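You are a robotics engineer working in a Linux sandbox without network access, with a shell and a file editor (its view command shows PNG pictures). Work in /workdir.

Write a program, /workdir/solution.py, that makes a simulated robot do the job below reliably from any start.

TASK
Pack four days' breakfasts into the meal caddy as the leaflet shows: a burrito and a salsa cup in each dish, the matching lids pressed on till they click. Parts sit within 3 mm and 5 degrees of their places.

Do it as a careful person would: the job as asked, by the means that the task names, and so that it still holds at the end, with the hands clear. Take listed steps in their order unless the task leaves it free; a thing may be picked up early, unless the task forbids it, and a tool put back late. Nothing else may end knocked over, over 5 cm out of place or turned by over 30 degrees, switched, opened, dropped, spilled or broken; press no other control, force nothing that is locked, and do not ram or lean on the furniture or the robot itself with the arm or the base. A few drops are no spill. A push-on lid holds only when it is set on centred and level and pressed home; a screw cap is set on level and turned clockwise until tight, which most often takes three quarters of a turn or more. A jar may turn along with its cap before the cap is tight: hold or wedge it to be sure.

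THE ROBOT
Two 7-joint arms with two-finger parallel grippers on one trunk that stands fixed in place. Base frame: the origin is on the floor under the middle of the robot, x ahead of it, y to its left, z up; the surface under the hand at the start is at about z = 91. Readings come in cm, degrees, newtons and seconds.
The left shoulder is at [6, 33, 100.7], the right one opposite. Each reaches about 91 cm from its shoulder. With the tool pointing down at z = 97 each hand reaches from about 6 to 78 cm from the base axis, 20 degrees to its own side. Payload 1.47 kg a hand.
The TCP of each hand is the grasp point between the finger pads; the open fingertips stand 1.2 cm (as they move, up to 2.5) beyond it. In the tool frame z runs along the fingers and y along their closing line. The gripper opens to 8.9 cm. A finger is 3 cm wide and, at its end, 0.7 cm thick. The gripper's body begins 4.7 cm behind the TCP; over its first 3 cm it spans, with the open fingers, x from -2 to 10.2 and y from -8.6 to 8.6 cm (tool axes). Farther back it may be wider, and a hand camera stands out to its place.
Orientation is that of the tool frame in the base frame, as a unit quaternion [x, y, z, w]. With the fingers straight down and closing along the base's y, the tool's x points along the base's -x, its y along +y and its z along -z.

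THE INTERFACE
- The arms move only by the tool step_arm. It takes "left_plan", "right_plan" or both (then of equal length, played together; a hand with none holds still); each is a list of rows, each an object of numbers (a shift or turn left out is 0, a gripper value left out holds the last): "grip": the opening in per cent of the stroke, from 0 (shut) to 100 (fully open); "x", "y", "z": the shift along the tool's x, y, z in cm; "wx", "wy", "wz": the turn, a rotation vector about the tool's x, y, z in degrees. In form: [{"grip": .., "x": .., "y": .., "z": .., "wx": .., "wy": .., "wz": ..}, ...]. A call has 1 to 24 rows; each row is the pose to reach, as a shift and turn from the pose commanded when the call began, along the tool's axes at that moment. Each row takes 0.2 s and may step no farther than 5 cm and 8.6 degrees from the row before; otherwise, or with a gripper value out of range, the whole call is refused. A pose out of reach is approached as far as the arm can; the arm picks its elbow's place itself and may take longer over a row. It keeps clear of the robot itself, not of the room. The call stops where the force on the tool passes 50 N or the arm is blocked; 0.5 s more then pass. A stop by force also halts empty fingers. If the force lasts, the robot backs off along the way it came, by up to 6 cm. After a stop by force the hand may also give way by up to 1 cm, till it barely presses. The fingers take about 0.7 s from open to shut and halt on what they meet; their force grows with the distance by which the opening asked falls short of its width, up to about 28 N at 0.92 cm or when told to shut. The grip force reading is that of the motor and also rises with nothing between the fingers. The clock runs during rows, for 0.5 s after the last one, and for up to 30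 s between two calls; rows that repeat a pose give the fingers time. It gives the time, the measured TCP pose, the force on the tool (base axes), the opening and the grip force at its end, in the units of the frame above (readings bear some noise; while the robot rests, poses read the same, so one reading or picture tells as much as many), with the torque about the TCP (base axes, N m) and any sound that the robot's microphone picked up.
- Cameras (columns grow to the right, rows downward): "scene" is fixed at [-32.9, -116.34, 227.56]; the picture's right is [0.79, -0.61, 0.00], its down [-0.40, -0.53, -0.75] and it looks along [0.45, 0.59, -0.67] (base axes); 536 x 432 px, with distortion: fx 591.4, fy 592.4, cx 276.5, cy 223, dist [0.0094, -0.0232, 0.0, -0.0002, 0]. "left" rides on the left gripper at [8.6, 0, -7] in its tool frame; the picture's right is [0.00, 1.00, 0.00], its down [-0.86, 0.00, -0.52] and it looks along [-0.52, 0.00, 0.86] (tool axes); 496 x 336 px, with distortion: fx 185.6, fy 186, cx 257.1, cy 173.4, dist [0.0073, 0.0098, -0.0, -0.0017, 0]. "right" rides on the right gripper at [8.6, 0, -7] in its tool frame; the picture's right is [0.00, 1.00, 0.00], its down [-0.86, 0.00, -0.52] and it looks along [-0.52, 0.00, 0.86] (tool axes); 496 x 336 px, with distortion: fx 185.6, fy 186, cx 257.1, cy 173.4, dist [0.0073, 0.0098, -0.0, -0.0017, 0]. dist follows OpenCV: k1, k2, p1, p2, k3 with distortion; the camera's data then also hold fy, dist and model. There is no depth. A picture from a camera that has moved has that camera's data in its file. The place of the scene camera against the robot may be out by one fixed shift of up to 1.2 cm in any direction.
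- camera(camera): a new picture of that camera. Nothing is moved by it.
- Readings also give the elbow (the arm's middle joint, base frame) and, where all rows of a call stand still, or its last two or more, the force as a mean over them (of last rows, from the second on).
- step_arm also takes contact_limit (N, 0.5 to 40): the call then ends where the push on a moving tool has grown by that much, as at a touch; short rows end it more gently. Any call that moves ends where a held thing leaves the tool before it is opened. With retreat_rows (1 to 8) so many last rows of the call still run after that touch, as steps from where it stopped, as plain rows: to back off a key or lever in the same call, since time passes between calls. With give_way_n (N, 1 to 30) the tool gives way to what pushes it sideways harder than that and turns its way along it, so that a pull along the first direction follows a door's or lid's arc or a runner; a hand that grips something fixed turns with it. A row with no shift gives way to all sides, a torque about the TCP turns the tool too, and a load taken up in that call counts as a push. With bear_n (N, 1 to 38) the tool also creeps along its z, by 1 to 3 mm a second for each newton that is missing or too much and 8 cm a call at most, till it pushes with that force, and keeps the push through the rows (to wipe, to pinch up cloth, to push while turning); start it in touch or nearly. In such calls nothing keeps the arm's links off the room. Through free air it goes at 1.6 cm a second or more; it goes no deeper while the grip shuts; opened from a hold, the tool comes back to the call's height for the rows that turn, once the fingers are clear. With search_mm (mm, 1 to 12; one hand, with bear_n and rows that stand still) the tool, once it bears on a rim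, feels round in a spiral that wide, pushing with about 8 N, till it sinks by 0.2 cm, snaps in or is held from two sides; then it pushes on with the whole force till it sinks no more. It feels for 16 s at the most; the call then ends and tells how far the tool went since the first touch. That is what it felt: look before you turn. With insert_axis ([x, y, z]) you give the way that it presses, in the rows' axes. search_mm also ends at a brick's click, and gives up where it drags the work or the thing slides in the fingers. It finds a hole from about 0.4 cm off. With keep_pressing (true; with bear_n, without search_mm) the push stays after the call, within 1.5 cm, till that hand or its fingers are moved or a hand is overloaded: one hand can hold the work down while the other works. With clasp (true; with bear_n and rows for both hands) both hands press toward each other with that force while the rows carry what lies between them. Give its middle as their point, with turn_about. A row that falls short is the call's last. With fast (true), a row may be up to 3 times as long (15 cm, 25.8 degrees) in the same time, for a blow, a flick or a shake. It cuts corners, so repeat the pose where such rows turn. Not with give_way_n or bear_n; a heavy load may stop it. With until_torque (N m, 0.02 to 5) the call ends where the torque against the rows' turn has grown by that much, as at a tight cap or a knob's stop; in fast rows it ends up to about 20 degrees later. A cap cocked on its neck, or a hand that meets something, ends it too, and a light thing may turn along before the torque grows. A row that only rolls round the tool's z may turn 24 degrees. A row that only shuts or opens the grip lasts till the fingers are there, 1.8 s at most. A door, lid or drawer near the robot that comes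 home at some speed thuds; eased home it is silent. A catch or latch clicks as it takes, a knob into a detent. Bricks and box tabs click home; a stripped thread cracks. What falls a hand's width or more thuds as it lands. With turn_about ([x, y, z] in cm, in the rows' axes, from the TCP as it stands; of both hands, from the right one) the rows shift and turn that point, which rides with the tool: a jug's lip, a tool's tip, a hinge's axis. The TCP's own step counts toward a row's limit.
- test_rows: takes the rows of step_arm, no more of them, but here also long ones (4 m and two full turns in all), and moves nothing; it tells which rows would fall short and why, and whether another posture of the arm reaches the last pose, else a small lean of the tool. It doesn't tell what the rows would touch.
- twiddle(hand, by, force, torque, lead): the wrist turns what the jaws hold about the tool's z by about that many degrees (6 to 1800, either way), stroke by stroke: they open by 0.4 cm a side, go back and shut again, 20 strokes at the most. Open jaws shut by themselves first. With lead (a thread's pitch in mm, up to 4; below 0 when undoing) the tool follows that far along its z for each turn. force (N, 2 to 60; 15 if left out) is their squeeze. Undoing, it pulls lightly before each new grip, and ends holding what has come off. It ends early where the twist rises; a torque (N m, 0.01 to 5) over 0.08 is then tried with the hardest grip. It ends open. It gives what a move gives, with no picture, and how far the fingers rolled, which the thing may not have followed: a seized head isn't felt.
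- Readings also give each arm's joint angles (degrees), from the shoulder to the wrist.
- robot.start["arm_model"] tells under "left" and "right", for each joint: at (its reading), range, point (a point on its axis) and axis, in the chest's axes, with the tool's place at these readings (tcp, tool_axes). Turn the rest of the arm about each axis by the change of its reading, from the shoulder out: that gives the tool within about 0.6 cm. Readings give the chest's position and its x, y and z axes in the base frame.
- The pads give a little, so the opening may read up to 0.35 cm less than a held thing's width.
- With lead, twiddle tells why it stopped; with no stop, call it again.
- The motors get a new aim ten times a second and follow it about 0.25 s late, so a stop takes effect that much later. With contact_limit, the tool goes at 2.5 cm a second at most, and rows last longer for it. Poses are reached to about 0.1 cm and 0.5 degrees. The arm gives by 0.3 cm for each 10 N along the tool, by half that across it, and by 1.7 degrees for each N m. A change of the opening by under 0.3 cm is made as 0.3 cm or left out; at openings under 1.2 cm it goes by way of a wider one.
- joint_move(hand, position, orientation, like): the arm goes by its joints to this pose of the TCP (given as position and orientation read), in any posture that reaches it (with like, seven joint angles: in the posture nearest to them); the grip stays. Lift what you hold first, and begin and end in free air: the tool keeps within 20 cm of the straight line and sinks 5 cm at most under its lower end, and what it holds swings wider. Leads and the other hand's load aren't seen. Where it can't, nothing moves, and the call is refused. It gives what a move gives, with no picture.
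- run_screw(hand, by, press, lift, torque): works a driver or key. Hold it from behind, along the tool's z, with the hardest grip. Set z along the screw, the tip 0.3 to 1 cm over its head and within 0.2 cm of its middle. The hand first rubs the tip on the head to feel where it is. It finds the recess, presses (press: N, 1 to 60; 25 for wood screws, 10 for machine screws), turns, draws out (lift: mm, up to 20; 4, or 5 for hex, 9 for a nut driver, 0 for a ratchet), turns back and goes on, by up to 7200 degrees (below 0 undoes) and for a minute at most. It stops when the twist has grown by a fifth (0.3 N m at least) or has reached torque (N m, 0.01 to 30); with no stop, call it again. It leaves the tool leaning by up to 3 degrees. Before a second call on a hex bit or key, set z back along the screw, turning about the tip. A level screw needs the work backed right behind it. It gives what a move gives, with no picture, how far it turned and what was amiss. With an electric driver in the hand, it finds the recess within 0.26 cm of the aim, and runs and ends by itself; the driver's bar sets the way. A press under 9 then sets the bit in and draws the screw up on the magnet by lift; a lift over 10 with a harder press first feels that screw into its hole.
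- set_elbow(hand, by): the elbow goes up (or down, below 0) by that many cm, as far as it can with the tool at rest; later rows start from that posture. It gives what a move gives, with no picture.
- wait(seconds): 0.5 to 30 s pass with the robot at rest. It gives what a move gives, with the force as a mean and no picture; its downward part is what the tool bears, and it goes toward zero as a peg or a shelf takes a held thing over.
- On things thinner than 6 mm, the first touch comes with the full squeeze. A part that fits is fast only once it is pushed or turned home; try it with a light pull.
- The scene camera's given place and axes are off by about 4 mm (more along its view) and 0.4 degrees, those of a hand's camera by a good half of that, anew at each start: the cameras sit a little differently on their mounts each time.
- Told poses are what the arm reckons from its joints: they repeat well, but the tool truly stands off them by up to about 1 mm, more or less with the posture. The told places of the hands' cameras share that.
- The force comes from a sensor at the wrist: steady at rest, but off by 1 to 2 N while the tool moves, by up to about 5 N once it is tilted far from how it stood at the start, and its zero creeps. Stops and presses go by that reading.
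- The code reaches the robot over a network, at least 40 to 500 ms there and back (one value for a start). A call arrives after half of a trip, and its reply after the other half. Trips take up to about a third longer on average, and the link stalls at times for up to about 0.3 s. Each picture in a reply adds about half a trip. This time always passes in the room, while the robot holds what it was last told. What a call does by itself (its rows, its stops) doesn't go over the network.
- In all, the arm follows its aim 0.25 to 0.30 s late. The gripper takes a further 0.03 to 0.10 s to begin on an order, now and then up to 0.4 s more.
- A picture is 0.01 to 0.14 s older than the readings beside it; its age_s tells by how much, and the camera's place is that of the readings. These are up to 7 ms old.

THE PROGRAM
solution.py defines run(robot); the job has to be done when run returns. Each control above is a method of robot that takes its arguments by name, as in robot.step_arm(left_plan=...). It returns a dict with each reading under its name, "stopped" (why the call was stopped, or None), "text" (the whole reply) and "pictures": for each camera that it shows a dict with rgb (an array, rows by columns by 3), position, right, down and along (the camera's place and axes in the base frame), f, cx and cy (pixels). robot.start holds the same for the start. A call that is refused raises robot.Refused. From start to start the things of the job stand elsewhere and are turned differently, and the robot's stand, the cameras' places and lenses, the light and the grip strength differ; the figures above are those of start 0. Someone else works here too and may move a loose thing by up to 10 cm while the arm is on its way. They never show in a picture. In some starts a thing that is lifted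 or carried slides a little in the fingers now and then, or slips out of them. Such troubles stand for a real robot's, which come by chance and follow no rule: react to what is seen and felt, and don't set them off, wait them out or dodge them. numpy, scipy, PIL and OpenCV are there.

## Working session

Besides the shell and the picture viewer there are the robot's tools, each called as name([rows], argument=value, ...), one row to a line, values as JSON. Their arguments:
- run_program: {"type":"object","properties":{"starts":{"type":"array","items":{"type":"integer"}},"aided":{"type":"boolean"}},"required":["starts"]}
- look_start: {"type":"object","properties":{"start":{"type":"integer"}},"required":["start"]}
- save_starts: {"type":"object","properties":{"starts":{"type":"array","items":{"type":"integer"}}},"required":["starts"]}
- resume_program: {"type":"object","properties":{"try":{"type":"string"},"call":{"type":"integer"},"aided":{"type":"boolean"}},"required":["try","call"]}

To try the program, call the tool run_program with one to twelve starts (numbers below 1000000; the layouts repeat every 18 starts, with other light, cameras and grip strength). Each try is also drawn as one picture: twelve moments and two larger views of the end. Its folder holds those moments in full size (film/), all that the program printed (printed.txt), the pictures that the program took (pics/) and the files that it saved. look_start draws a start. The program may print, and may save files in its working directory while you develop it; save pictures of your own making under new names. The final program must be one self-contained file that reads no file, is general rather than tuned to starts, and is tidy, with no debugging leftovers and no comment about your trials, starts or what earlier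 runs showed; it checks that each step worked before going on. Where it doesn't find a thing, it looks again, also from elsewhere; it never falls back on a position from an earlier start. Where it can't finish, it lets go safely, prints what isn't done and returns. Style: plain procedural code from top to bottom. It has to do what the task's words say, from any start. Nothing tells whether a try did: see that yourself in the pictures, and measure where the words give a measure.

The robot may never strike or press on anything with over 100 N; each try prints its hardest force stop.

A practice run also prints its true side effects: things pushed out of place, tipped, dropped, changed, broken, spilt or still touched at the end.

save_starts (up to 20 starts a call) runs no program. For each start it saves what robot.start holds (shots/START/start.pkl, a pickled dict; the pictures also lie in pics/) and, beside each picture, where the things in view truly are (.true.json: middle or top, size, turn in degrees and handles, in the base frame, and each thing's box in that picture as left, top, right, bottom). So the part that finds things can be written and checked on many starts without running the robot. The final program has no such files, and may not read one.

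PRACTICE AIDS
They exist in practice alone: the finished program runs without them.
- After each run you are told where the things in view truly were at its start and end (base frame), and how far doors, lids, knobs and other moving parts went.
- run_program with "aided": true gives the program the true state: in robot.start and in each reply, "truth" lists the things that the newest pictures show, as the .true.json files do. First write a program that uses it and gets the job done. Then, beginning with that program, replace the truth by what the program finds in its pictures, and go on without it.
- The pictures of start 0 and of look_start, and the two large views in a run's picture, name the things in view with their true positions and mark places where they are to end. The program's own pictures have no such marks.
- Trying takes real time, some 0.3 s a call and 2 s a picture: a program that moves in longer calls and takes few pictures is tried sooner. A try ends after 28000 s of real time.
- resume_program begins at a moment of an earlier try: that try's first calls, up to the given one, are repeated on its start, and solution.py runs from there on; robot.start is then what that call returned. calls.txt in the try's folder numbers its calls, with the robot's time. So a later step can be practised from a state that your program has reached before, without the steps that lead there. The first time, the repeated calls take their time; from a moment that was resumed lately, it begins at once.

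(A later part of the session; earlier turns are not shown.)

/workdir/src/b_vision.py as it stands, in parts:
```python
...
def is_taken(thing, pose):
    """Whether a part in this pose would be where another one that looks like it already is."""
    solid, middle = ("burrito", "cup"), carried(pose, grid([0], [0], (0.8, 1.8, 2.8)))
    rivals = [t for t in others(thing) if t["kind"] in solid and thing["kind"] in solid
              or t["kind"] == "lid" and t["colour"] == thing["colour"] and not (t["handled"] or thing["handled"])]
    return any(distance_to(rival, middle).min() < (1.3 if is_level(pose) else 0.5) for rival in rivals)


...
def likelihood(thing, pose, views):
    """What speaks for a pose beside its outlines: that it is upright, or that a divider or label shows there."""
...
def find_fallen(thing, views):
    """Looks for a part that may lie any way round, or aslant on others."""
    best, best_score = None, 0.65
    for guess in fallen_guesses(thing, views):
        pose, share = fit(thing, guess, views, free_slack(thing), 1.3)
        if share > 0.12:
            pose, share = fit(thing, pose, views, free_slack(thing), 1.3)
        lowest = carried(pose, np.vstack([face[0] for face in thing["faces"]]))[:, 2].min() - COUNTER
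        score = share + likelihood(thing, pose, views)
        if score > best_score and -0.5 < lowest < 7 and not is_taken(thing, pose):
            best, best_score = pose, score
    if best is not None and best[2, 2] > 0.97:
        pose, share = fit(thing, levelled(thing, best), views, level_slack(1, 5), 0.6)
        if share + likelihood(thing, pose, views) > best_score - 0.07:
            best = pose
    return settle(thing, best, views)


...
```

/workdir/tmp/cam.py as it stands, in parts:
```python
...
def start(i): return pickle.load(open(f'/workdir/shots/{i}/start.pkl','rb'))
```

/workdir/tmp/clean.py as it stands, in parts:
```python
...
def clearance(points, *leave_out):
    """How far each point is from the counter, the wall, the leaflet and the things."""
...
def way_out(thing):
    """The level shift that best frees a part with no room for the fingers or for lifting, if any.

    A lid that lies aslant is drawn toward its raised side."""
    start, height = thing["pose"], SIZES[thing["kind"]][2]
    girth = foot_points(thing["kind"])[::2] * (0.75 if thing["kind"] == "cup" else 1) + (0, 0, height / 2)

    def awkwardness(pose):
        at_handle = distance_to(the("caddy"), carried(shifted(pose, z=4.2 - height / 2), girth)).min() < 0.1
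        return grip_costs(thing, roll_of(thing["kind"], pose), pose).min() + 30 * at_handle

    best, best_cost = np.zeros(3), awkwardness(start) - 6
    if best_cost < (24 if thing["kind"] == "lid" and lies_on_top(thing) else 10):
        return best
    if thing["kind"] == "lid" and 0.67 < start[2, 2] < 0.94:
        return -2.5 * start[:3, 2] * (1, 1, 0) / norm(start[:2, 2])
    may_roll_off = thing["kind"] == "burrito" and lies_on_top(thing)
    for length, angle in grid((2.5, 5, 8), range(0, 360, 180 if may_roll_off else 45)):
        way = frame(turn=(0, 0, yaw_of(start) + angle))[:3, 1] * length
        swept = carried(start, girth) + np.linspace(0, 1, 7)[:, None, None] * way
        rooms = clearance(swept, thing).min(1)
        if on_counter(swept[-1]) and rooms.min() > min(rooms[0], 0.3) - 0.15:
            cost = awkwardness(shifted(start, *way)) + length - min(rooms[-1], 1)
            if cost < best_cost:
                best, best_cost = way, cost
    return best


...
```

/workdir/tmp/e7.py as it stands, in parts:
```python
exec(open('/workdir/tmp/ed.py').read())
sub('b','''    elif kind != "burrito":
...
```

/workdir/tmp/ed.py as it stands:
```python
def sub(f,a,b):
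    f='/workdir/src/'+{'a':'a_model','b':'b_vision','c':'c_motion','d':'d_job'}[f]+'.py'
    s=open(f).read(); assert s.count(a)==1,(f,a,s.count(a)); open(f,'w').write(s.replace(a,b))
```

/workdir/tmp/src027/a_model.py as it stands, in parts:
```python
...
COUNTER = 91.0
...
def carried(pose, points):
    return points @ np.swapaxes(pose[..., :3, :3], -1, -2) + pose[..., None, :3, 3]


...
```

```bash
cd /workdir && cat > tmp/e1.py <<'EOF'
exec(open('/workdir/tmp/ed.py').read())
sub('b', '''        lowest = carried(pose, np.vstack([face[0] for face in thing["faces"]]))[:, 2].min() - COUNTER
        score = share + likelihood(thing, pose, views)
        if score > best_score and -0.5 < lowest < 7 and not is_taken(thing, pose):
''', '''        points = carried(pose, np.vstack([face[0] for face in thing["faces"]]))
        floats = thing["kind"] == "cup" and clearance(points, thing).min() > 0.8
        score = share + likelihood(thing, pose, views) - 0.2 * floats
        if score > best_score and -0.5 < points[:, 2].min() - COUNTER < 7 and not is_taken(thing, pose):
''')
sub('c', '''    A lid that lies aslant is drawn toward its raised side."""''', '''    A lid that lies aslant is first drawn toward its raised side."""''')
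sub('c', '''    if thing["kind"] == "lid" and 0.67 < start[2, 2] < 0.94:
''', '''    if thing["kind"] == "lid" and 0.67 < start[2, 2] < 0.94 and not thing["slides"]:
''')
EOF
python3 tmp/e1.py && ./build.sh dev && cat tmp/t6.py | head -50 && timeout 550 python3 tmp/t6.py cup; cat src/a_model.py
```

```text
"""bench find_fallen: t6.py [filter-regex] [-v]"""
import re
exec(open('/workdir/tmp/st.py').read())
ims=[]
for c in pickle.load(open('/workdir/tmp/fall.pkl','rb')):
    tag='%s/%s:%d %s'%(c['run'][1:3],c['run'][9:],c['pic'],c['kind'])
    if len(sys.argv)>1 and not re.search(sys.argv[1],tag): continue
    world.clear(); world.update(c['world'],grips={},dazzled=[]); has='skin' in world; world.setdefault('skin',np.zeros((2,90,57)))
    for t in world['things']: t['faces']=faces(t['kind'],t['colour']); t.setdefault('handled',True); t.setdefault('dropped',False)
    t=the(c['kind'],c['day']); t['dropped']=has or c['kind']!='burrito'; t0=time.time()
    for n in range(2,len(c['views'])+1):
        ok=find_fallen(t,c['views'][:n])
        if ok: break
    x=c['true']; mid=carried(t['pose'],np.array([[0,0,SIZES[c['kind']][2]/2]]))[0]; V=c['views'][:n]; tilt=np.degrees(np.arccos(np.clip(t['pose'][2,2],-1,1)))
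    bad=not ok or x and (norm(mid-x['centre'])>.6 or abs(tilt-x['tilt'])>17 and t['dropped'])
    if bad or '-v' in sys.argv: print('BAD' if bad else 'ok ',tag,n,ok,'tilt %.0f'%tilt,x and (x['tilt'],(mid-x['centre']).round(1).tolist()),'%.2f%+.2f %.0fs'%(fit(t,t['pose'],V,free_slack(t)/100,.19)[1],likelihood(t,t['pose'],V),time.time()-t0),flush=True)
    if bad or not x: ims.append(cv2.putText(ov(V[-1],[t],zoom=1.5,crop=(260,320)),tag,(2,14),0,.5,(255,0,255),1))
if ims: sheet(ims,min(5,len(ims)))
BAD 13/60:104 cup 3 False tilt 0 (78, [0.0, -2.3, 4.8]) 0.00+0.05 2s
"""Packs four breakfasts into the meal caddy, in the order of the leaflet.

Lengths are in cm and angles in degrees. A pose is a 4 x 4 matrix. The frame of
a thing has its origin on the foot, z up and y along the dishes toward the cup.
"""
from itertools import product

import cv2
import numpy as np
from numpy.linalg import inv, norm
from scipy.linalg import eigh
from scipy.ndimage import gaussian_filter1d, median_filter, uniform_filter1d
from scipy.spatial.transform import Rotation

COUNTER = 91.0
SIDE = {"left": 1, "right": -1}
STROKE = 8.89
HOVER = 5.0

DAYS = ("MON", "TUE", "WED", "THU")
COLOURS = ("red", "yellow", "green", "blue")
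STEPS = {"dish": COLOURS, "burrito": ("cream",) * 4, "cup": ("red", "lime") * 2, "lid": COLOURS}
HUES = {"red": 0, "yellow": 49, "lime": 104, "green": 135, "blue": 224}
SLOTS = (-12.9, -4.3, 4.3, 12.9)
IN_DISH = {"burrito": (0, -2.65, 0.4), "cup": (0, 6.48, 0.4), "lid": (0, 0, 1.68)}
FLOORS = {"tray": 0.4, "caddy": 1.2, "dish": 0.4}

# Half width, half length and height.
SIZES = {"caddy": (19.1, 11.2, 4.5), "tray": (15.6, 7.0, 1.1), "dish": (2.7, 9.2, 2.2),
         "burrito": (2.1, 5.6, 3.6), "cup": (2.2, 2.2, 3.5), "lid": (3.0, 9.5, 3.4)}

# The robot, its newest readings, the cameras' mounts and all that has been seen.
world = {}


# ---------------------------------------------------------------- poses

def frame(place=(0, 0, 0), turn=(0, 0, 0)):
    pose = np.eye(4)
    pose[:3, :3] = Rotation.from_rotvec(turn, degrees=True).as_matrix()
    pose[:3, 3] = place
    return pose


def shifted(pose, x=0.0, y=0.0, z=0.0):
    return frame((x, y, z)) @ pose


def raised(tools, height):
    """Tool poses drawn up by that much, square to the fingers' closing line."""
    result = tools.copy()
    way = (0, 0, 1) - tools[..., :3, 1] * tools[..., 2:3, 1]
    result[..., :3, 3] += height * way / (norm(way, axis=-1, keepdims=True) + 1e-9)
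    return result


def carried(pose, points):
    return points @ np.swapaxes(pose[..., :3, :3], -1, -2) + pose[..., None, :3, 3]


def offset(first, second):
    """The shift and turn that lead from one pose to another, in the first one's axes."""
    step = inv(first) @ second
    return np.r_[step[:3, 3], Rotation.from_matrix(step[:3, :3]).as_rotvec(degrees=True)]


def apart(first, second):
    return norm(first[:2, 3] - second[:2, 3])


def yaw_of(pose):
    return np.degrees(np.arctan2(-pose[..., 0, 1], pose[..., 1, 1]))


def is_level(pose):
    return pose[2, 2] > 0.99999


def wrapped(angle):
    return (angle + 180) % 360 - 180


def ramp(value, zero, one):
    return np.clip((value - zero) / (one - zero), 0, 1)


def grid(*axes):
    return np.stack(np.meshgrid(*axes, indexing="ij"), -1).reshape(-1, len(axes)).astype(float)


# ---------------------------------------------------------------- shapes

def outline(width, length, radius, z, x=0.0, y=0.0):
    """Points round a level rectangle with rounded corners, given by its half sizes."""
    angles = np.radians(np.arange(0, 91, 15) if radius else [0])
    corner = np.c_[width - radius * (1 - np.cos(angles)), length - radius * (1 - np.sin(angles))]
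    points = np.vstack([corner * signs for signs in grid((1, -1), (1, -1))])
    return np.c_[points + (x, y), np.full(len(points), z)]


def guides():
    """Middle and half sizes of the top of each rib that guides a dish into the caddy."""
    sides = [(x + a, 0.9 + b, 0.22, 1.6) for x in SLOTS for a in (-3.18, 3.18) for b in (-7, 7)]
    return sides + [(x, 0.9 + b, 2.79, 0.22) for x in SLOTS for b in (-9.72, 9.72)]


def faces(kind, colour):
    """The convex parts of one colour whose outlines show a thing, each with its say in a match."""
    if kind == "caddy":
        labels = [(outline(2.79, 0.86, 0, 1.21, x, -10.06), c, 1) for x, c in zip(SLOTS, COLOURS)]
        return labels + [(outline(w, l, 0, 2.05, x, y), "white", 0.5) for x, y, w, l in guides()]
    if kind == "tray":
        return [(np.r_[outline(15.57, 7.02, 2.55, 1.03), outline(14.55, 6, 2.05, 0)], colour, 1)]
    if kind == "dish":
        rings = [outline(2.7, 9.2, 0.83, 2.1), outline(2.62, 9.14, 0.83, 0.45), outline(2.4, 8.9, 0.5, 0)]
        return [(np.vstack(rings), colour, 1)]
    if kind == "lid":
        band = np.r_[outline(2.97, 9.49, 1.12, 0.82), outline(2.97, 9.49, 1.12, 0)]
        return [(band, colour, 0.5), (outline(2.12, 1.615, 0, 3.38), "pure " + colour, 1.5)]
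    if kind == "cup":
        wall = np.r_[outline(1.53, 1.53, 1.53, 0), outline(2, 2, 2, 3)]
        return [(outline(1.77, 1.77, 1.77, 3.41), colour, 2), (wall, colour, 0)]
    rings = []
    for angle in np.radians((0, 30, 60, 90)):
        ring = outline(1, 1, 1, 0)[:, [0, 2, 1]] * (2.13, 0, 1.74) * (0.48 + 0.52 * np.cos(angle))
        rings += [ring + (0.06, end * (3.92 + 1.53 * np.sin(angle)), 1.82) for end in (1, -1)]
    return [(np.vstack(rings), colour, 1)]


def boxes(kind, to_sight=False):
    """Rows of middle and half sizes: where a thing bars the hand, or else the sight."""
    w, l, h = SIZES[kind]
    if kind == "caddy":
        ribs = [(x, y, 1.6, a, b, 0.45) for x, y, a, b in guides()]
        handles = [(x, 0.8, 4.1, 0.5, 5.8, 0.4) if to_sight else (x, 0.8, 2.3, 0.8, 5.8, 2.2)
                   for x in (-18.5, 18.5)]
        return np.array(ribs + handles + [(0, 0, 0.55, 18.2, l, 0.55)])
    if kind == "dish" and to_sight or kind == "tray":
        return np.array([(s * (w - 0.13), 0, h / 2, 0.2, l, h / 2) for s in (1, -1)]
                        + [(0, s * (l - 0.13), h / 2, w, 0.2, h / 2) for s in (1, -1)] + [(0, 0, 0.15, w, l, 0.15)])
    if kind == "burrito":
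        return np.array([(0, 0, 1.8, w, l - 0.9, 0.9), (0, 0, 1.8, 1.7, l - 0.5, 1.5),
                         (0, 0, 1.8, 1.1, l - 0.9, 1.85), (0, 0, 1.8, 1.1, l, 1.0)])
    if kind == "cup":
        return np.array([(0, 0, 3.25, a, b, 0.25) for a, b in ((2.2, 1), (1.75, 1.75), (1, 2.2))]
                        + [(0, 0, 1.5, 1.6, 1.6, 1.5)])
    return np.array([(0, 0, h / 2, w, l, h / 2)])


def fingertip(gap):
    """How far the fingertips stand beyond the TCP at this opening."""
    return np.sqrt(5.5 ** 2 - (gap / 2 - 0.9) ** 2) - 2.96


def finger_faces(gap):
    end = fingertip(gap) - 0.22
    across = (gap / 2, gap / 2 + 0.7)
    pad = np.r_[grid((-1.44, 1.44), across, [end]), grid((-1.55, 1.55), across, (end - 0.11, end - 3.5))]
    return [(pad * (1, side, 1), "black", 1) for side in (1, -1)]


def hand_boxes(gap):
    end = fingertip(gap)
    return np.array([(0, s * (gap / 2 + 0.6), end - 2, 1.65, 0.7, 2.1) for s in (1, -1)]
                    + [(0, s * (gap / 2 + 2), end - 6, 1.6, 2.8, 2.6) for s in (1, -1)]
                    + [(0, 0, -8, 3.7, 9, 0.5), (-0.8, 0, -6.5, 1, 9, 3.8)])


def hand_points(gap):
    """Points on the fingers, their links, the camera and the wrist, in the tool's frame."""
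    end, y = fingertip(gap), gap / 2
    half = np.vstack([grid((-1.5, -0.5, 0.5, 1.5), (y, y + 0.7), [end]),
                      grid((-1.5, -0.5, 0.5, 1.5), [y + 1.2], (end - 0.7, end - 2.2)),
                      grid((-1.6, 1.6), [y + 2.2], [end - 4]), grid((-1.6, 1.6), [y + 3.3], [end - 5.5]),
                      grid((-2, 2), [y + 4.2], (-4.7, -7.7)), grid((-4, 4), [6.5], (-8, -14)),
                      grid([10.3], (1, 3), [-5.7]), grid((6.7, 11.7), [3], (-8, -10)),
                      grid([-7.2], [3], (-9.5, -13.5)), grid((-5, 5), [5], (-20, -28))])
    return np.r_[half, half * (1, -1, 1)]


def probes(kind, colour, edge_on):
    """Groups of points of a thing that do (weight above 0) or don't show a colour from above."""
    w, l, h = SIZES[kind]
    if edge_on:
        along = np.linspace(0.8 - l, l - 0.8, 11)
        return [(colour, h, np.r_[[(0, 0)], grid([0], along)], 1.2), (colour, h, grid((-2, 2), along), -0.5),
                (colour, h, grid([0], (-l - 0.8, l + 0.8)), -0.2)]
    if kind == "caddy":
        across = np.array((0, -2.3, 2.3))
        return [(c, 1.2, grid(x + across, np.array(ys) - 10.06), weight) for x, c in zip(SLOTS, COLOURS)
                for ys, weight in (((0.4, -0.4), 0.25), ((-1.7, -3), -0.25))]
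    if kind == "cup":
        circle = outline(1, 1, 1, 0)[::2, :2]
        return [(colour, h, np.r_[circle[:1] * 0, circle * 1.3], 1), (colour, h, circle * 2.15, -1)]
    if kind == "lid":
        band = np.r_[grid((-2.85, 2.85), np.linspace(-8, 8, 8)), grid((-1.5, 0, 1.5), (-9.35, 9.35))]
        return [(colour, h, grid((0, -1.7, 1.7), (1.1, -1.1)), 0.5), (colour, 0.5, band, 0.8),
                (colour, h, grid((-1, 0, 1), (-4.5, -2.4, 2.4, 4.5)), -0.8)]
    along, across = np.linspace(0.8 - l, l - 0.8, 7), np.linspace(0.7 - w, w - 0.7, 3)
    z = 1.9 if kind == "burrito" else h
    return [(colour, z, np.r_[[(0, 0)], grid(across, along)], 1),
            (colour, z, grid((-w - 0.8, w + 0.8), along), -0.5),
            (colour, z, grid(across, (-l - 0.8, l + 0.8)), -0.5)]


def new_thing(kind, colour, day=None):
    return {"kind": kind, "colour": colour, "day": day, "faces": faces(kind, colour), "pose": None, "sense": 0.0,
            "lost": True, "handled": False, "dropped": False, "packed": False, "tries": 0, "mishaps": 0, "slides": 0}


def the(kind, day=None):
    return next(t for t in world["things"] if t["kind"] == kind and t["day"] == day)


def others(*leave_out):
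    """The things whose place is known, without the given ones."""
    return [t for t in world["things"] if not t["lost"] and not any(t is o for o in leave_out)]


def place_of(thing):
    """The pose in which the leaflet shows a part."""
    if thing["kind"] == "dish":
        return the("caddy")["pose"] @ frame((SLOTS[thing["day"]], 0.92, FLOORS["caddy"]))
    return the("dish", thing["day"])["pose"] @ frame(IN_DISH[thing["kind"]])


def lies_on_top(thing):
    return thing["pose"][2, 3] > COUNTER + 0.8


def about_middle(kind, turn):
    middle = frame((0, 0, SIZES[kind][2] / 2))
    return middle @ frame(turn=turn) @ inv(middle)


def roll_of(kind, pose):
    """How far a part lies rolled about its length, to the nearest way in which it can be gripped."""
    if kind == "cup":
        return 180 if pose[2, 2] < -0.3 else 0
    step = 30 if kind == "burrito" else 90
    return step * round(np.degrees(np.arctan2(-pose[2, 0], pose[2, 2])) / step)


def levelled(thing, pose):
    """That pose, set upright on whatever floor lies under it."""
    z = COUNTER
    for other in others(thing):
        if other["kind"] in FLOORS and SIZES[other["kind"]][0] > SIZES[thing["kind"]][0] - 0.5:
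            if (np.abs(offset(other["pose"], pose)[:2]) < SIZES[other["kind"]][:2]).all():
                on_dish = other["kind"] == "dish" and thing["kind"] in IN_DISH
                rise = IN_DISH[thing["kind"]][2] if on_dish else FLOORS[other["kind"]]
                z = max(z, other["pose"][2, 3] + rise)
    return frame((*pose[:2, 3], z), (0, 0, yaw_of(pose)))
```

```bash
cd /workdir && cp -r src tmp/src028 && python3 -c "import solution"
```

```text
(no output)
```

run_program(starts=[212,213,214,215,216,217,218,219,220,221,222,223], aided=false)

```text
start 212: the program ran to its end; ended at 537 s after 357 calls; force stops 0; side effects: none; picture: runs/028_start212/film.png
truly, at the start (base frame, cm): meal caddy middle [57.6, 2.9, 93.2], turned -95.0 degrees; red burrito dish middle [69.7, 45.5, 92.1], turned -85.0 degrees; yellow burrito dish middle [61.6, 27.4, 92.1], turned -92.0 degrees; green burrito dish middle [66.4, 61.9, 92.1], turned 174.0 degrees; blue burrito dish middle [68.3, 36.3, 92.1], turned -88.0 degrees; chilled burrito middle [43.0, 55.6, 93.2], turned -1.0 degrees; chilled burrito middle [42.6, 48.4, 93.2], turned -5.0 degrees; chilled burrito middle [42.2, 41.1, 93.2], turned -2.0 degrees; chilled burrito middle [41.8, 33.8, 93.2], turned -4.0 degrees; red salsa cup middle [48.8, -33.8, 92.7], turned -10.0 degrees; green salsa cup middle [47.5, -51.0, 92.7], turned 100.0 degrees; red salsa cup middle [38.8, -11.8, 92.7], turned -14.0 degrees; green salsa cup middle [39.0, -51.3, 92.7], turned 133.0 degrees; red dome lid middle [65.1, -32.9, 92.7], turned -90.0 degrees; yellow dome lid middle [73.5, -51.2, 92.7], turned 80.0 degrees; green dome lid middle [60.7, -23.6, 92.7], turned -85.0 degrees
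truly, at the end (base frame, cm): meal caddy middle [57.6, 2.9, 93.2], turned -95.0 degrees; red burrito dish middle [59.8, 15.7, 93.3], turned -95.0 degrees; yellow burrito dish middle [59.0, 7.0, 93.3], turned -95.0 degrees; green burrito dish middle [58.3, -1.5, 93.3], turned -95.0 degrees; blue burrito dish middle [57.5, -10.0, 93.3], turned -95.0 degrees; chilled burrito middle [54.8, -9.8, 94.4], turned -5.0 degrees; chilled burrito middle [55.6, -1.4, 94.4], turned -4.0 degrees; chilled burrito middle [57.2, 15.9, 94.4], turned -4.0 degrees; chilled burrito middle [56.4, 7.3, 94.4], turned -5.0 degrees; red salsa cup middle [64.7, -2.1, 94.3], turned 14.0 degrees; green salsa cup middle [65.4, 6.5, 94.3], turned -174.0 degrees; red salsa cup middle [66.3, 15.0, 94.3], turned 22.0 degrees; green salsa cup middle [63.9, -10.6, 94.3], turned -173.0 degrees; red dome lid middle [59.8, 15.7, 95.5], turned -95.0 degrees; yellow dome lid middle [59.0, 7.0, 95.5], turned -95.0 degrees; green dome lid middle [58.3, -1.5, 95.5], turned -95.0 degrees
WED dish: it slipped out of the fingers
TUE cup: it slipped out of the fingers
All four breakfasts are packed and their lids clicked.

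start 213: the program ran to its end; ended at 602 s after 381 calls; force stops 0; side effects: none; picture: runs/028_start213/film.png
truly, at the start (base frame, cm): meal caddy middle [53.7, -6.7, 93.2], turned -95.0 degrees; red burrito dish middle [64.3, 35.2, 92.1], turned -95.0 degrees; yellow burrito dish middle [56.4, 18.3, 92.1], turned -90.0 degrees; green burrito dish middle [63.0, 45.9, 92.1], turned 69.0 degrees; blue burrito dish middle [58.0, 27.2, 92.1], turned -90.0 degrees; chilled burrito middle [36.9, 46.0, 93.2], turned 1.0 degrees; chilled burrito middle [36.8, 38.7, 93.2], turned -3.0 degrees; chilled burrito middle [37.8, 31.7, 93.2], turned -1.0 degrees; chilled burrito middle [36.6, 24.1, 93.2], turned -2.0 degrees; red salsa cup middle [33.2, -7.0, 92.7], turned -154.0 degrees; green salsa cup middle [34.6, -40.5, 92.7], turned -48.0 degrees; red salsa cup middle [37.9, -67.1, 92.7], turned -44.0 degrees; green salsa cup middle [43.3, -56.8, 92.7], turned -173.0 degrees; red dome lid middle [55.2, -41.8, 92.7], turned -94.0 degrees; yellow dome lid middle [60.8, -62.3, 92.7], turned 64.0 degrees; green dome lid middle [56.2, -32.3, 92.7], turned -89.0 degrees
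truly, at the end (base frame, cm): meal caddy middle [53.7, -6.7, 93.2], turned -95.0 degrees; red burrito dish middle [55.8, 6.0, 93.3], turned -95.0 degrees; yellow burrito dish middle [55.0, -2.6, 93.3], turned -95.0 degrees; green burrito dish middle [54.4, -11.0, 93.3], turned -95.0 degrees; blue burrito dish middle [53.7, -19.8, 93.3], turned -95.0 degrees; chilled burrito middle [51.1, -19.6, 94.4], turned -4.0 degrees; chilled burrito middle [53.3, 6.3, 94.4], turned -4.0 degrees; chilled burrito middle [51.8, -10.8, 94.4], turned -4.0 degrees; chilled burrito middle [52.4, -2.4, 94.4], turned -3.0 degrees; red salsa cup middle [60.9, -11.5, 94.3], turned -175.0 degrees; green salsa cup middle [60.2, -20.3, 94.3], turned -23.0 degrees; red salsa cup middle [62.3, 5.5, 94.3], turned 45.0 degrees; green salsa cup middle [61.5, -3.1, 94.3], turned -113.0 degrees; red dome lid middle [55.8, 6.0, 95.5], turned -95.0 degrees; yellow dome lid middle [55.0, -2.6, 95.6], turned -95.0 degrees; green dome lid middle [54.4, -11.0, 95.5], turned -94.0 degrees
THU dish: it slipped out of the fingers
TUE cup: it slipped out of the fingers
MON cup: it slipped out of the fingers
All four breakfasts are packed and their lids clicked.

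start 214: the program ran to its end; ended at 524 s after 314 calls; force stops 0; side effects: none; picture: runs/028_start214/film.png
truly, at the start (base frame, cm): meal caddy middle [54.1, -2.5, 93.2], turned -93.0 degrees; red burrito dish middle [66.1, 43.4, 92.1], turned -109.0 degrees; yellow burrito dish middle [66.4, 24.3, 92.1], turned 95.0 degrees; green burrito dish middle [60.8, 32.8, 92.1], turned -90.0 degrees; blue burrito dish middle [72.7, 58.2, 92.1], turned -60.0 degrees; chilled burrito middle [41.1, 49.5, 93.2], turned 5.0 degrees; chilled burrito middle [41.5, 42.2, 93.2], turned 1.0 degrees; chilled burrito middle [41.9, 34.9, 93.2], turned 4.0 degrees; chilled burrito middle [42.3, 27.6, 93.2], turned 2.0 degrees; red salsa cup middle [37.9, 0.5, 92.7], turned -90.0 degrees; green salsa cup middle [43.6, -50.8, 92.7], turned -156.0 degrees; red salsa cup middle [48.8, -36.5, 92.7], turned 87.0 degrees; green salsa cup middle [39.9, -58.4, 92.7], turned -129.0 degrees; red dome lid middle [64.4, -36.7, 92.7], turned -95.0 degrees; yellow dome lid middle [64.1, -57.4, 92.7], turned -68.0 degrees; green dome lid middle [62.5, -27.5, 92.7], turned -90.0 degrees
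truly, at the end (base frame, cm): meal caddy middle [54.1, -2.5, 93.2], turned -93.0 degrees; red burrito dish middle [55.9, 10.4, 93.3], turned -93.0 degrees; yellow burrito dish middle [55.4, 1.8, 93.3], turned -93.0 degrees; green burrito dish middle [55.0, -6.8, 93.3], turned -93.0 degrees; blue burrito dish middle [54.4, -15.3, 93.3], turned -93.0 degrees; chilled burrito middle [53.2, 10.6, 94.4], turned -4.0 degrees; chilled burrito middle [52.4, -6.6, 94.4], turned -2.0 degrees; chilled burrito middle [51.8, -15.3, 94.4], turned -5.0 degrees; chilled burrito middle [52.8, 1.9, 94.4], turned -3.0 degrees; red salsa cup middle [61.5, -7.0, 94.3], turned -107.0 degrees; green salsa cup middle [60.9, -15.6, 94.3], turned -113.0 degrees; red salsa cup middle [62.4, 10.2, 94.3], turned 128.0 degrees; green salsa cup middle [61.8, 1.6, 94.3], turned -72.0 degrees; red dome lid middle [55.9, 10.4, 95.5], turned -93.0 degrees; yellow dome lid middle [55.4, 1.8, 95.5], turned -93.0 degrees; green dome lid middle [55.0, -6.8, 95.5], turned -93.0 degrees
All four breakfasts are packed and their lids clicked.

start 215: the program ran to its end; ended at 549 s after 310 calls; force stops 0; side effects: none; picture: runs/028_start215/film.png
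truly, at the start (base frame, cm): meal caddy middle [50.1, -2.4, 93.2], turned -89.0 degrees; red burrito dish middle [72.6, 44.4, 92.1], turned -80.0 degrees; yellow burrito dish middle [64.5, 24.6, 92.1], turned -89.0 degrees; green burrito dish middle [71.8, 56.2, 92.1], turned -109.0 degrees; blue burrito dish middle [67.7, 32.7, 92.1], turned -93.0 degrees; chilled burrito middle [42.8, 46.5, 93.2], turned 6.0 degrees; chilled burrito middle [43.3, 39.2, 93.2], turned 2.0 degrees; chilled burrito middle [43.8, 31.9, 93.2], turned 5.0 degrees; chilled burrito middle [44.3, 24.6, 93.2], turned 3.0 degrees; red salsa cup middle [46.0, -29.6, 92.7], turned -103.0 degrees; green salsa cup middle [45.3, -38.3, 92.7], turned 46.0 degrees; red salsa cup middle [46.0, -50.1, 92.7], turned -147.0 degrees; green salsa cup middle [40.1, -58.7, 92.7], turned -17.0 degrees; red dome lid middle [70.5, -37.2, 92.7], turned -83.0 degrees; yellow dome lid middle [54.4, -59.0, 92.7], turned -95.0 degrees; green dome lid middle [59.9, -26.6, 92.7], turned -91.0 degrees
truly, at the end (base frame, cm): meal caddy middle [50.1, -2.4, 93.2], turned -89.0 degrees; red burrito dish middle [51.0, 10.6, 93.3], turned -89.0 degrees; yellow burrito dish middle [51.1, 1.9, 93.3], turned -89.0 degrees; green burrito dish middle [51.3, -6.6, 93.3], turned -89.0 degrees; blue burrito dish middle [51.4, -15.3, 93.3], turned -89.0 degrees; chilled burrito middle [48.5, 1.8, 94.4], turned 3.0 degrees; chilled burrito middle [48.3, 10.6, 94.4], turned 1.0 degrees; chilled burrito middle [48.6, -6.7, 94.4], turned 2.0 degrees; chilled burrito middle [48.8, -15.4, 94.4], turned 2.0 degrees; red salsa cup middle [57.7, -6.6, 94.3], turned -72.0 degrees; green salsa cup middle [57.6, 2.0, 94.3], turned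 78.0 degrees; red salsa cup middle [57.4, 10.7, 94.3], turned -71.0 degrees; green salsa cup middle [57.9, -15.2, 94.3], turned 31.0 degrees; red dome lid middle [51.0, 10.6, 95.5], turned -89.0 degrees; yellow dome lid middle [51.1, 1.9, 95.5], turned -89.0 degrees; green dome lid middle [51.3, -6.6, 95.5], turned -89.0 degrees
All four breakfasts are packed and their lids clicked.

start 216: the program ran to its end; ended at 533 s after 317 calls; force stops 0; side effects: none; picture: runs/028_start216/film.png
truly, at the start (base frame, cm): meal caddy middle [43.2, 4.0, 93.2], turned -88.0 degrees; red burrito dish middle [58.7, 44.3, 92.1], turned -89.0 degrees; yellow burrito dish middle [57.8, 29.1, 92.1], turned -95.0 degrees; green burrito dish middle [66.4, 56.6, 92.1], turned 90.0 degrees; blue burrito dish middle [58.0, 37.2, 92.1], turned -90.0 degrees; chilled burrito middle [37.3, 56.6, 93.2], turned 6.0 degrees; chilled burrito middle [37.7, 49.3, 93.2], turned 2.0 degrees; chilled burrito middle [38.2, 42.0, 93.2], turned 5.0 degrees; chilled burrito middle [38.7, 34.7, 93.2], turned 3.0 degrees; red salsa cup middle [33.3, -28.4, 92.7], turned -171.0 degrees; green salsa cup middle [32.9, -36.9, 92.7], turned -164.0 degrees; red salsa cup middle [37.9, -52.3, 92.7], turned 163.0 degrees; green salsa cup middle [39.9, -20.0, 92.7], turned 151.0 degrees; red dome lid middle [49.9, -31.9, 92.7], turned -84.0 degrees; yellow dome lid middle [59.1, -51.2, 92.7], turned -89.0 degrees; green dome lid middle [62.3, -22.9, 92.7], turned -91.0 degrees
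truly, at the end (base frame, cm): meal caddy middle [43.2, 4.0, 93.2], turned -88.0 degrees; red burrito dish middle [43.9, 17.0, 93.3], turned -88.0 degrees; yellow burrito dish middle [44.2, 8.4, 93.3], turned -88.0 degrees; green burrito dish middle [44.5, -0.3, 93.3], turned -88.0 degrees; blue burrito dish middle [44.7, -8.8, 93.3], turned -88.0 degrees; chilled burrito middle [41.7, -0.3, 94.4], turned 3.0 degrees; chilled burrito middle [41.5, 8.3, 94.4], turned 3.0 degrees; chilled burrito middle [41.2, 16.9, 94.4], turned 3.0 degrees; chilled burrito middle [42.1, -8.9, 94.4], turned 4.0 degrees; red salsa cup middle [50.9, 0.0, 94.3], turned -154.0 degrees; green salsa cup middle [51.2, -8.6, 94.3], turned -130.0 degrees; red salsa cup middle [50.4, 17.3, 94.3], turned -121.0 degrees; green salsa cup middle [50.7, 8.6, 94.3], turned -177.0 degrees; red dome lid middle [43.9, 17.0, 95.5], turned -88.0 degrees; yellow dome lid middle [44.2, 8.4, 95.5], turned -88.0 degrees; green dome lid middle [44.5, -0.3, 95.5], turned -88.0 degrees
All four breakfasts are packed and their lids clicked.

start 217: the program ran to its end; ended at 608 s after 334 calls; force stops 0; side effects: none; picture: runs/028_start217/film.png
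truly, at the start (base frame, cm): meal caddy middle [61.5, -2.3, 93.2], turned -92.0 degrees; red burrito dish middle [71.0, 42.5, 92.1], turned -100.0 degrees; yellow burrito dish middle [71.0, 24.6, 92.1], turned -94.0 degrees; green burrito dish middle [68.1, 55.4, 92.1], turned 121.0 degrees; blue burrito dish middle [67.9, 32.7, 92.1], turned -88.0 degrees; chilled burrito middle [46.2, 51.9, 93.2], turned 9.0 degrees; chilled burrito middle [47.1, 44.6, 93.2], turned 5.0 degrees; chilled burrito middle [48.0, 37.4, 93.2], turned 8.0 degrees; chilled burrito middle [48.9, 30.1, 93.2], turned 6.0 degrees; red salsa cup middle [39.1, -25.5, 92.7], turned 173.0 degrees; green salsa cup middle [43.0, -43.0, 92.7], turned 135.0 degrees; red salsa cup middle [46.8, -32.2, 92.7], turned -32.0 degrees; green salsa cup middle [52.8, -55.8, 92.7], turned -132.0 degrees; red dome lid middle [64.4, -37.0, 92.7], turned -91.0 degrees; yellow dome lid middle [69.8, -54.5, 92.7], turned -85.0 degrees; green dome lid middle [63.3, -26.8, 92.7], turned -87.0 degrees
truly, at the end (base frame, cm): meal caddy middle [61.5, -2.3, 93.2], turned -92.0 degrees; red burrito dish middle [62.9, 10.6, 93.3], turned -92.0 degrees; yellow burrito dish middle [62.6, 1.9, 93.3], turned -92.0 degrees; green burrito dish middle [62.4, -6.5, 93.3], turned -92.0 degrees; blue burrito dish middle [62.2, -15.3, 93.3], turned -92.0 degrees; chilled burrito middle [59.9, 2.0, 94.4], turned -3.0 degrees; chilled burrito middle [59.5, -15.2, 94.4], turned -1.0 degrees; chilled burrito middle [60.3, 10.7, 94.4], turned -2.0 degrees; chilled burrito middle [59.8, -6.5, 94.4], turned -1.0 degrees; red salsa cup middle [69.4, 10.3, 94.3], turned -143.0 degrees; green salsa cup middle [69.1, 1.8, 94.3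], turned 179.0 degrees; red salsa cup middle [68.8, -6.8, 94.3], turned -4.0 degrees; green salsa cup middle [68.7, -15.4, 94.3], turned -88.0 degrees; red dome lid middle [62.9, 10.6, 95.5], turned -92.0 degrees; yellow dome lid middle [62.6, 1.9, 95.6], turned -92.0 degrees; green dome lid middle [62.4, -6.5, 95.5], turned -92.0 degrees
All four breakfasts are packed and their lids clicked.

start 218: the program ran to its end; ended at 615 s after 371 calls; force stops 0; side effects: none; picture: runs/028_start218/film.png
truly, at the start (base frame, cm): meal caddy middle [61.2, -7.2, 93.2], turned -80.0 degrees; red burrito dish middle [70.8, 51.7, 92.1], turned -99.0 degrees; yellow burrito dish middle [66.1, 20.3, 92.1], turned -90.0 degrees; green burrito dish middle [76.4, 39.5, 92.1], turned 77.0 degrees; blue burrito dish middle [70.8, 29.3, 92.1], turned -96.0 degrees; chilled burrito middle [45.7, 46.0, 93.2], turned 2.0 degrees; chilled burrito middle [45.8, 38.7, 93.2], turned -2.0 degrees; chilled burrito middle [45.8, 31.4, 93.2], turned 1.0 degrees; chilled burrito middle [45.8, 24.1, 93.2], turned -1.0 degrees; red salsa cup middle [52.6, -34.4, 92.7], turned 23.0 degrees; green salsa cup middle [42.6, -36.2, 92.7], turned -57.0 degrees; red salsa cup middle [51.5, -44.1, 92.7], turned -177.0 degrees; green salsa cup middle [40.3, -55.1, 92.7], turned -32.0 degrees; red dome lid middle [67.2, -41.5, 92.7], turned -93.0 degrees; yellow dome lid middle [57.1, -63.2, 92.7], turned -97.0 degrees; green dome lid middle [68.3, -33.3, 92.7], turned -89.0 degrees
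truly, at the end (base frame, cm): meal caddy middle [61.2, -7.2, 93.2], turned -80.0 degrees; red burrito dish middle [60.0, 5.7, 93.3], turned -80.0 degrees; yellow burrito dish middle [61.5, -2.9, 93.3], turned -80.0 degrees; green burrito dish middle [63.0, -11.2, 93.3], turned -80.0 degrees; blue burrito dish middle [64.5, -19.7, 93.3], turned -80.0 degrees; chilled burrito middle [60.4, -11.8, 94.4], turned 10.0 degrees; chilled burrito middle [58.9, -3.5, 94.4], turned 9.0 degrees; chilled burrito middle [57.4, 5.3, 94.4], turned 11.0 degrees; chilled burrito middle [61.8, -20.2, 94.4], turned 10.0 degrees; red salsa cup middle [66.3, 6.9, 94.3], turned 63.0 degrees; green salsa cup middle [70.8, -18.5, 94.3], turned -46.0 degrees; red salsa cup middle [69.4, -10.1, 94.3], turned -137.0 degrees; green salsa cup middle [67.9, -1.7, 94.3], turned 23.0 degrees; red dome lid middle [60.0, 5.7, 95.5], turned -80.0 degrees; yellow dome lid middle [61.5, -2.9, 95.5], turned -80.0 degrees; green dome lid middle [63.0, -11.2, 95.5], turned -80.0 degrees
All four breakfasts are packed and their lids clicked.

start 219: the program ran to its end; ended at 514 s after 330 calls; force stops 0; side effects: none; picture: runs/028_start219/film.png
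truly, at the start (base frame, cm): meal caddy middle [47.4, -7.4, 93.2], turned -84.0 degrees; red burrito dish middle [66.2, 38.6, 92.1], turned 86.0 degrees; yellow burrito dish middle [62.1, 19.3, 92.1], turned -94.0 degrees; green burrito dish middle [57.1, 50.1, 92.1], turned 78.0 degrees; blue burrito dish middle [56.1, 29.1, 92.1], turned -86.0 degrees; chilled burrito middle [37.6, 42.1, 93.2], turned 0.0 degrees; chilled burrito middle [37.3, 34.8, 93.2], turned -4.0 degrees; chilled burrito middle [37.0, 27.5, 93.2], turned -1.0 degrees; chilled burrito middle [36.7, 20.2, 93.2], turned -3.0 degrees; red salsa cup middle [38.0, -32.8, 92.7], turned -43.0 degrees; green salsa cup middle [36.9, -47.5, 92.7], turned -94.0 degrees; red salsa cup middle [29.2, -8.8, 92.7], turned 97.0 degrees; green salsa cup middle [37.4, -55.5, 92.7], turned -35.0 degrees; red dome lid middle [56.3, -41.2, 92.7], turned -87.0 degrees; yellow dome lid middle [57.3, -63.5, 92.7], turned 96.0 degrees; green dome lid middle [57.5, -32.5, 92.7], turned -90.0 degrees
truly, at the end (base frame, cm): meal caddy middle [47.4, -7.4, 93.2], turned -84.0 degrees; red burrito dish middle [47.0, 5.5, 93.3], turned -84.0 degrees; yellow burrito dish middle [48.0, -3.1, 93.3], turned -84.0 degrees; green burrito dish middle [48.9, -11.6, 93.3], turned -84.0 degrees; blue burrito dish middle [49.8, -20.2, 93.3], turned -84.0 degrees; chilled burrito middle [44.4, 5.3, 94.4], turned 6.0 degrees; chilled burrito middle [46.3, -11.9, 94.4], turned 6.0 degrees; chilled burrito middle [45.4, -3.4, 94.4], turned 7.0 degrees; chilled burrito middle [47.2, -20.4, 94.4], turned 7.0 degrees; red salsa cup middle [55.5, -10.8, 94.3], turned -21.0 degrees; green salsa cup middle [56.3, -19.5, 94.3], turned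 -58.0 degrees; red salsa cup middle [53.5, 6.3, 94.3], turned 87.0 degrees; green salsa cup middle [54.5, -2.4, 94.3], turned 31.0 degrees; red dome lid middle [47.0, 5.5, 95.5], turned -84.0 degrees; yellow dome lid middle [48.0, -3.1, 95.5], turned -84.0 degrees; green dome lid middle [48.9, -11.6, 95.5], turned -84.0 degrees
All four breakfasts are packed and their lids clicked.

start 220: the program ran to its end; ended at 585 s after 336 calls; force stops 0; side effects: none; picture: runs/028_start220/film.png
truly, at the start (base frame, cm): meal caddy middle [54.5, 9.7, 93.2], turned -175.0 degrees; red burrito dish middle [67.2, 50.3, 92.1], turned -88.0 degrees; yellow burrito dish middle [65.3, 29.6, 92.1], turned -98.0 degrees; green burrito dish middle [66.1, 64.0, 92.1], turned 60.0 degrees; blue burrito dish middle [67.7, 40.9, 92.1], turned -94.0 degrees; chilled burrito middle [46.8, 54.8, 93.2], turned 0.0 degrees; chilled burrito middle [46.6, 47.5, 93.2], turned -4.0 degrees; chilled burrito middle [46.4, 40.2, 93.2], turned -1.0 degrees; chilled burrito middle [46.2, 32.9, 93.2], turned -3.0 degrees; red salsa cup middle [49.7, -22.1, 92.7], turned 177.0 degrees; green salsa cup middle [45.6, -29.0, 92.7], turned -56.0 degrees; red salsa cup middle [45.9, -51.2, 92.7], turned -104.0 degrees; green salsa cup middle [53.5, -31.0, 92.7], turned -80.0 degrees; red dome lid middle [73.4, -26.3, 92.7], turned -95.0 degrees; yellow dome lid middle [61.5, -45.5, 92.7], turned -103.0 degrees; green dome lid middle [64.5, -15.7, 92.7], turned -88.0 degrees
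truly, at the end (base frame, cm): meal caddy middle [54.5, 9.7, 93.2], turned -175.0 degrees; red burrito dish middle [67.4, 9.9, 93.3], turned -175.0 degrees; yellow burrito dish middle [58.9, 9.0, 93.3], turned -175.0 degrees; green burrito dish middle [50.4, 8.4, 93.3], turned -175.0 degrees; blue burrito dish middle [41.8, 7.6, 93.3], turned -175.0 degrees; chilled burrito middle [50.1, 11.1, 94.4], turned -86.0 degrees; chilled burrito middle [41.6, 10.3, 94.4], turned -84.0 degrees; chilled burrito middle [67.3, 12.5, 94.4], turned -86.0 degrees; chilled burrito middle [58.7, 11.7, 94.4], turned -84.0 degrees; red salsa cup middle [51.1, 2.0, 94.3], turned -132.0 degrees; green salsa cup middle [42.4, 1.1, 94.3], turned -5.0 degrees; red salsa cup middle [68.0, 3.4, 94.3], turned -39.0 degrees; green salsa cup middle [59.5, 2.7, 94.3], turned -30.0 degrees; red dome lid middle [67.4, 9.9, 95.5], turned -175.0 degrees; yellow dome lid middle [58.9, 9.0, 95.5], turned -175.0 degrees; green dome lid middle [50.4, 8.4, 95.5], turned -175.0 degrees
All four breakfasts are packed and their lids clicked.

start 221: the program ran to its end; ended at 538 s after 350 calls; force stops 0; side effects: none; picture: runs/028_start221/film.png
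truly, at the start (base frame, cm): meal caddy middle [60.8, -7.8, 93.2], turned -87.0 degrees; red burrito dish middle [69.7, 37.6, 92.1], turned -88.0 degrees; yellow burrito dish middle [68.0, 18.5, 92.1], turned -90.0 degrees; green burrito dish middle [73.1, 52.2, 92.1], turned 43.0 degrees; blue burrito dish middle [70.9, 26.3, 92.1], turned -92.0 degrees; chilled burrito middle [49.1, 43.0, 93.2], turned -1.0 degrees; chilled burrito middle [48.7, 35.7, 93.2], turned -5.0 degrees; chilled burrito middle [48.3, 28.4, 93.2], turned -2.0 degrees; chilled burrito middle [47.9, 21.2, 93.2], turned -4.0 degrees; red salsa cup middle [48.1, -32.8, 92.7], turned -72.0 degrees; green salsa cup middle [48.2, -41.2, 92.7], turned -145.0 degrees; red salsa cup middle [49.5, -59.9, 92.7], turned -158.0 degrees; green salsa cup middle [41.6, -59.1, 92.7], turned -3.0 degrees; red dome lid middle [77.3, -42.1, 92.7], turned -96.0 degrees; yellow dome lid middle [73.2, -59.6, 92.7], turned -92.0 degrees; green dome lid middle [70.8, -32.9, 92.7], turned -90.0 degrees
truly, at the end (base frame, cm): meal caddy middle [60.8, -7.8, 93.2], turned -87.0 degrees; red burrito dish middle [61.1, 5.1, 93.3], turned -87.0 degrees; yellow burrito dish middle [61.6, -3.4, 93.3], turned -87.0 degrees; green burrito dish middle [62.1, -11.9, 93.3], turned -87.0 degrees; blue burrito dish middle [62.6, -20.6, 93.3], turned -87.0 degrees; chilled burrito middle [59.4, -12.3, 94.4], turned 2.0 degrees; chilled burrito middle [60.0, -21.0, 94.4], turned 4.0 degrees; chilled burrito middle [58.4, 4.9, 94.4], turned 4.0 degrees; chilled burrito middle [58.9, -3.5, 94.4], turned 4.0 degrees; red salsa cup middle [68.5, -11.6, 94.3], turned -53.0 degrees; green salsa cup middle [69.1, -20.4, 94.3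], turned -112.0 degrees; green salsa cup middle [68.1, -3.0, 94.3], turned 45.0 degrees; red dome lid middle [61.1, 5.1, 95.5], turned -87.0 degrees; yellow dome lid middle [61.6, -3.4, 95.5], turned -87.0 degrees; green dome lid middle [62.1, -11.9, 95.5], turned -87.0 degrees; blue dome lid middle [62.6, -20.6, 95.5], turned -87.0 degrees
All four breakfasts are packed and their lids clicked.

start 222: the program ran to its end; ended at 565 s after 332 calls; force stops 0; side effects: none; picture: runs/028_start222/film.png
truly, at the start (base frame, cm): meal caddy middle [49.4, -8.2, 93.2], turned -94.0 degrees; red burrito dish middle [61.5, 35.9, 92.1], turned -91.0 degrees; yellow burrito dish middle [57.6, 19.6, 92.1], turned -87.0 degrees; green burrito dish middle [59.8, 53.7, 92.1], turned -55.0 degrees; blue burrito dish middle [58.0, 27.2, 92.1], turned -90.0 degrees; chilled burrito middle [39.4, 42.3, 93.2], turned 2.0 degrees; chilled burrito middle [39.4, 35.0, 93.2], turned -2.0 degrees; chilled burrito middle [39.4, 27.7, 93.2], turned 1.0 degrees; chilled burrito middle [39.5, 20.4, 93.2], turned -1.0 degrees; red salsa cup middle [33.2, -38.5, 92.7], turned -115.0 degrees; green salsa cup middle [43.2, -62.1, 92.7], turned 102.0 degrees; red salsa cup middle [37.6, -51.3, 92.7], turned -21.0 degrees; green salsa cup middle [31.2, -59.0, 92.7], turned 61.0 degrees; red dome lid middle [55.6, -41.4, 92.7], turned -93.0 degrees; yellow dome lid middle [61.3, -60.4, 92.7], turned -98.0 degrees; green dome lid middle [57.5, -32.5, 92.7], turned -90.0 degrees
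truly, at the end (base frame, cm): meal caddy middle [49.4, -8.2, 93.2], turned -94.0 degrees; red burrito dish middle [51.3, 4.6, 93.3], turned -94.0 degrees; yellow burrito dish middle [50.8, -4.0, 93.3], turned -94.0 degrees; green burrito dish middle [50.2, -12.6, 93.3], turned -94.0 degrees; blue burrito dish middle [49.6, -21.2, 93.3], turned -93.0 degrees; chilled burrito middle [47.0, -21.2, 94.4], turned -2.0 degrees; chilled burrito middle [48.2, -3.9, 94.4], turned -5.0 degrees; chilled burrito middle [48.7, 4.7, 94.4], turned -3.0 degrees; chilled burrito middle [47.7, -12.5, 94.4], turned -3.0 degrees; red salsa cup middle [57.8, 4.2, 94.3], turned -59.0 degrees; green salsa cup middle [56.1, -21.6, 94.3], turned 159.0 degrees; red salsa cup middle [56.6, -13.1, 94.3], turned 35.0 degrees; green salsa cup middle [57.2, -4.5, 94.3], turned 133.0 degrees; red dome lid middle [51.3, 4.6, 95.5], turned -94.0 degrees; yellow dome lid middle [50.8, -4.0, 95.5], turned -94.0 degrees; green dome lid middle [50.2, -12.6, 95.5], turned -94.0 degrees
TUE dish: it slipped out of the fingers
All four breakfasts are packed and their lids clicked.

start 223: the program ran to its end; ended at 531 s after 338 calls; force stops 0; side effects: none; picture: runs/028_start223/film.png
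truly, at the start (base frame, cm): meal caddy middle [54.2, -1.5, 93.2], turned -100.0 degrees; red burrito dish middle [68.1, 41.5, 92.1], turned -93.0 degrees; yellow burrito dish middle [69.4, 24.7, 92.1], turned -88.0 degrees; green burrito dish middle [72.1, 52.2, 92.1], turned 103.0 degrees; blue burrito dish middle [68.0, 32.2, 92.1], turned -90.0 degrees; chilled burrito middle [49.3, 50.7, 93.2], turned 0.0 degrees; chilled burrito middle [49.1, 43.5, 93.2], turned -4.0 degrees; chilled burrito middle [48.9, 36.2, 93.2], turned -1.0 degrees; chilled burrito middle [48.7, 28.9, 93.2], turned -3.0 degrees; red salsa cup middle [49.5, -27.2, 92.7], turned -33.0 degrees; green salsa cup middle [48.5, -57.0, 92.7], turned -168.0 degrees; red salsa cup middle [52.5, -38.0, 92.7], turned 63.0 degrees; green salsa cup middle [43.7, -44.5, 92.7], turned -99.0 degrees; red dome lid middle [70.6, -37.7, 92.7], turned -87.0 degrees; yellow dome lid middle [77.8, -56.7, 92.7], turned -91.0 degrees; green dome lid middle [65.8, -28.9, 92.7], turned -85.0 degrees
truly, at the end (base frame, cm): meal caddy middle [54.2, -1.5, 93.2], turned -100.0 degrees; red burrito dish middle [57.5, 11.0, 93.3], turned -100.0 degrees; yellow burrito dish middle [56.0, 2.5, 93.3], turned -100.0 degrees; green burrito dish middle [54.4, -5.8, 93.3], turned -100.0 degrees; blue burrito dish middle [53.0, -14.4, 93.3], turned -100.0 degrees; chilled burrito middle [50.3, -14.0, 94.4], turned -8.0 degrees; chilled burrito middle [53.3, 3.0, 94.4], turned -10.0 degrees; chilled burrito middle [54.8, 11.4, 94.4], turned -8.0 degrees; chilled burrito middle [51.9, -5.4, 94.4], turned -10.0 degrees; red salsa cup middle [60.8, -7.0, 94.3], turned -28.0 degrees; green salsa cup middle [59.4, -15.5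, 94.3], turned -118.0 degrees; red salsa cup middle [63.8, 10.0, 94.3], turned 100.0 degrees; green salsa cup middle [62.3, 1.4, 94.3], turned -48.0 degrees; red dome lid middle [57.5, 11.0, 95.5], turned -100.0 degrees; yellow dome lid middle [56.0, 2.5, 95.5], turned -100.0 degrees; green dome lid middle [54.4, -5.8, 95.5], turned -100.0 degrees
All four breakfasts are packed and their lids clicked.
```

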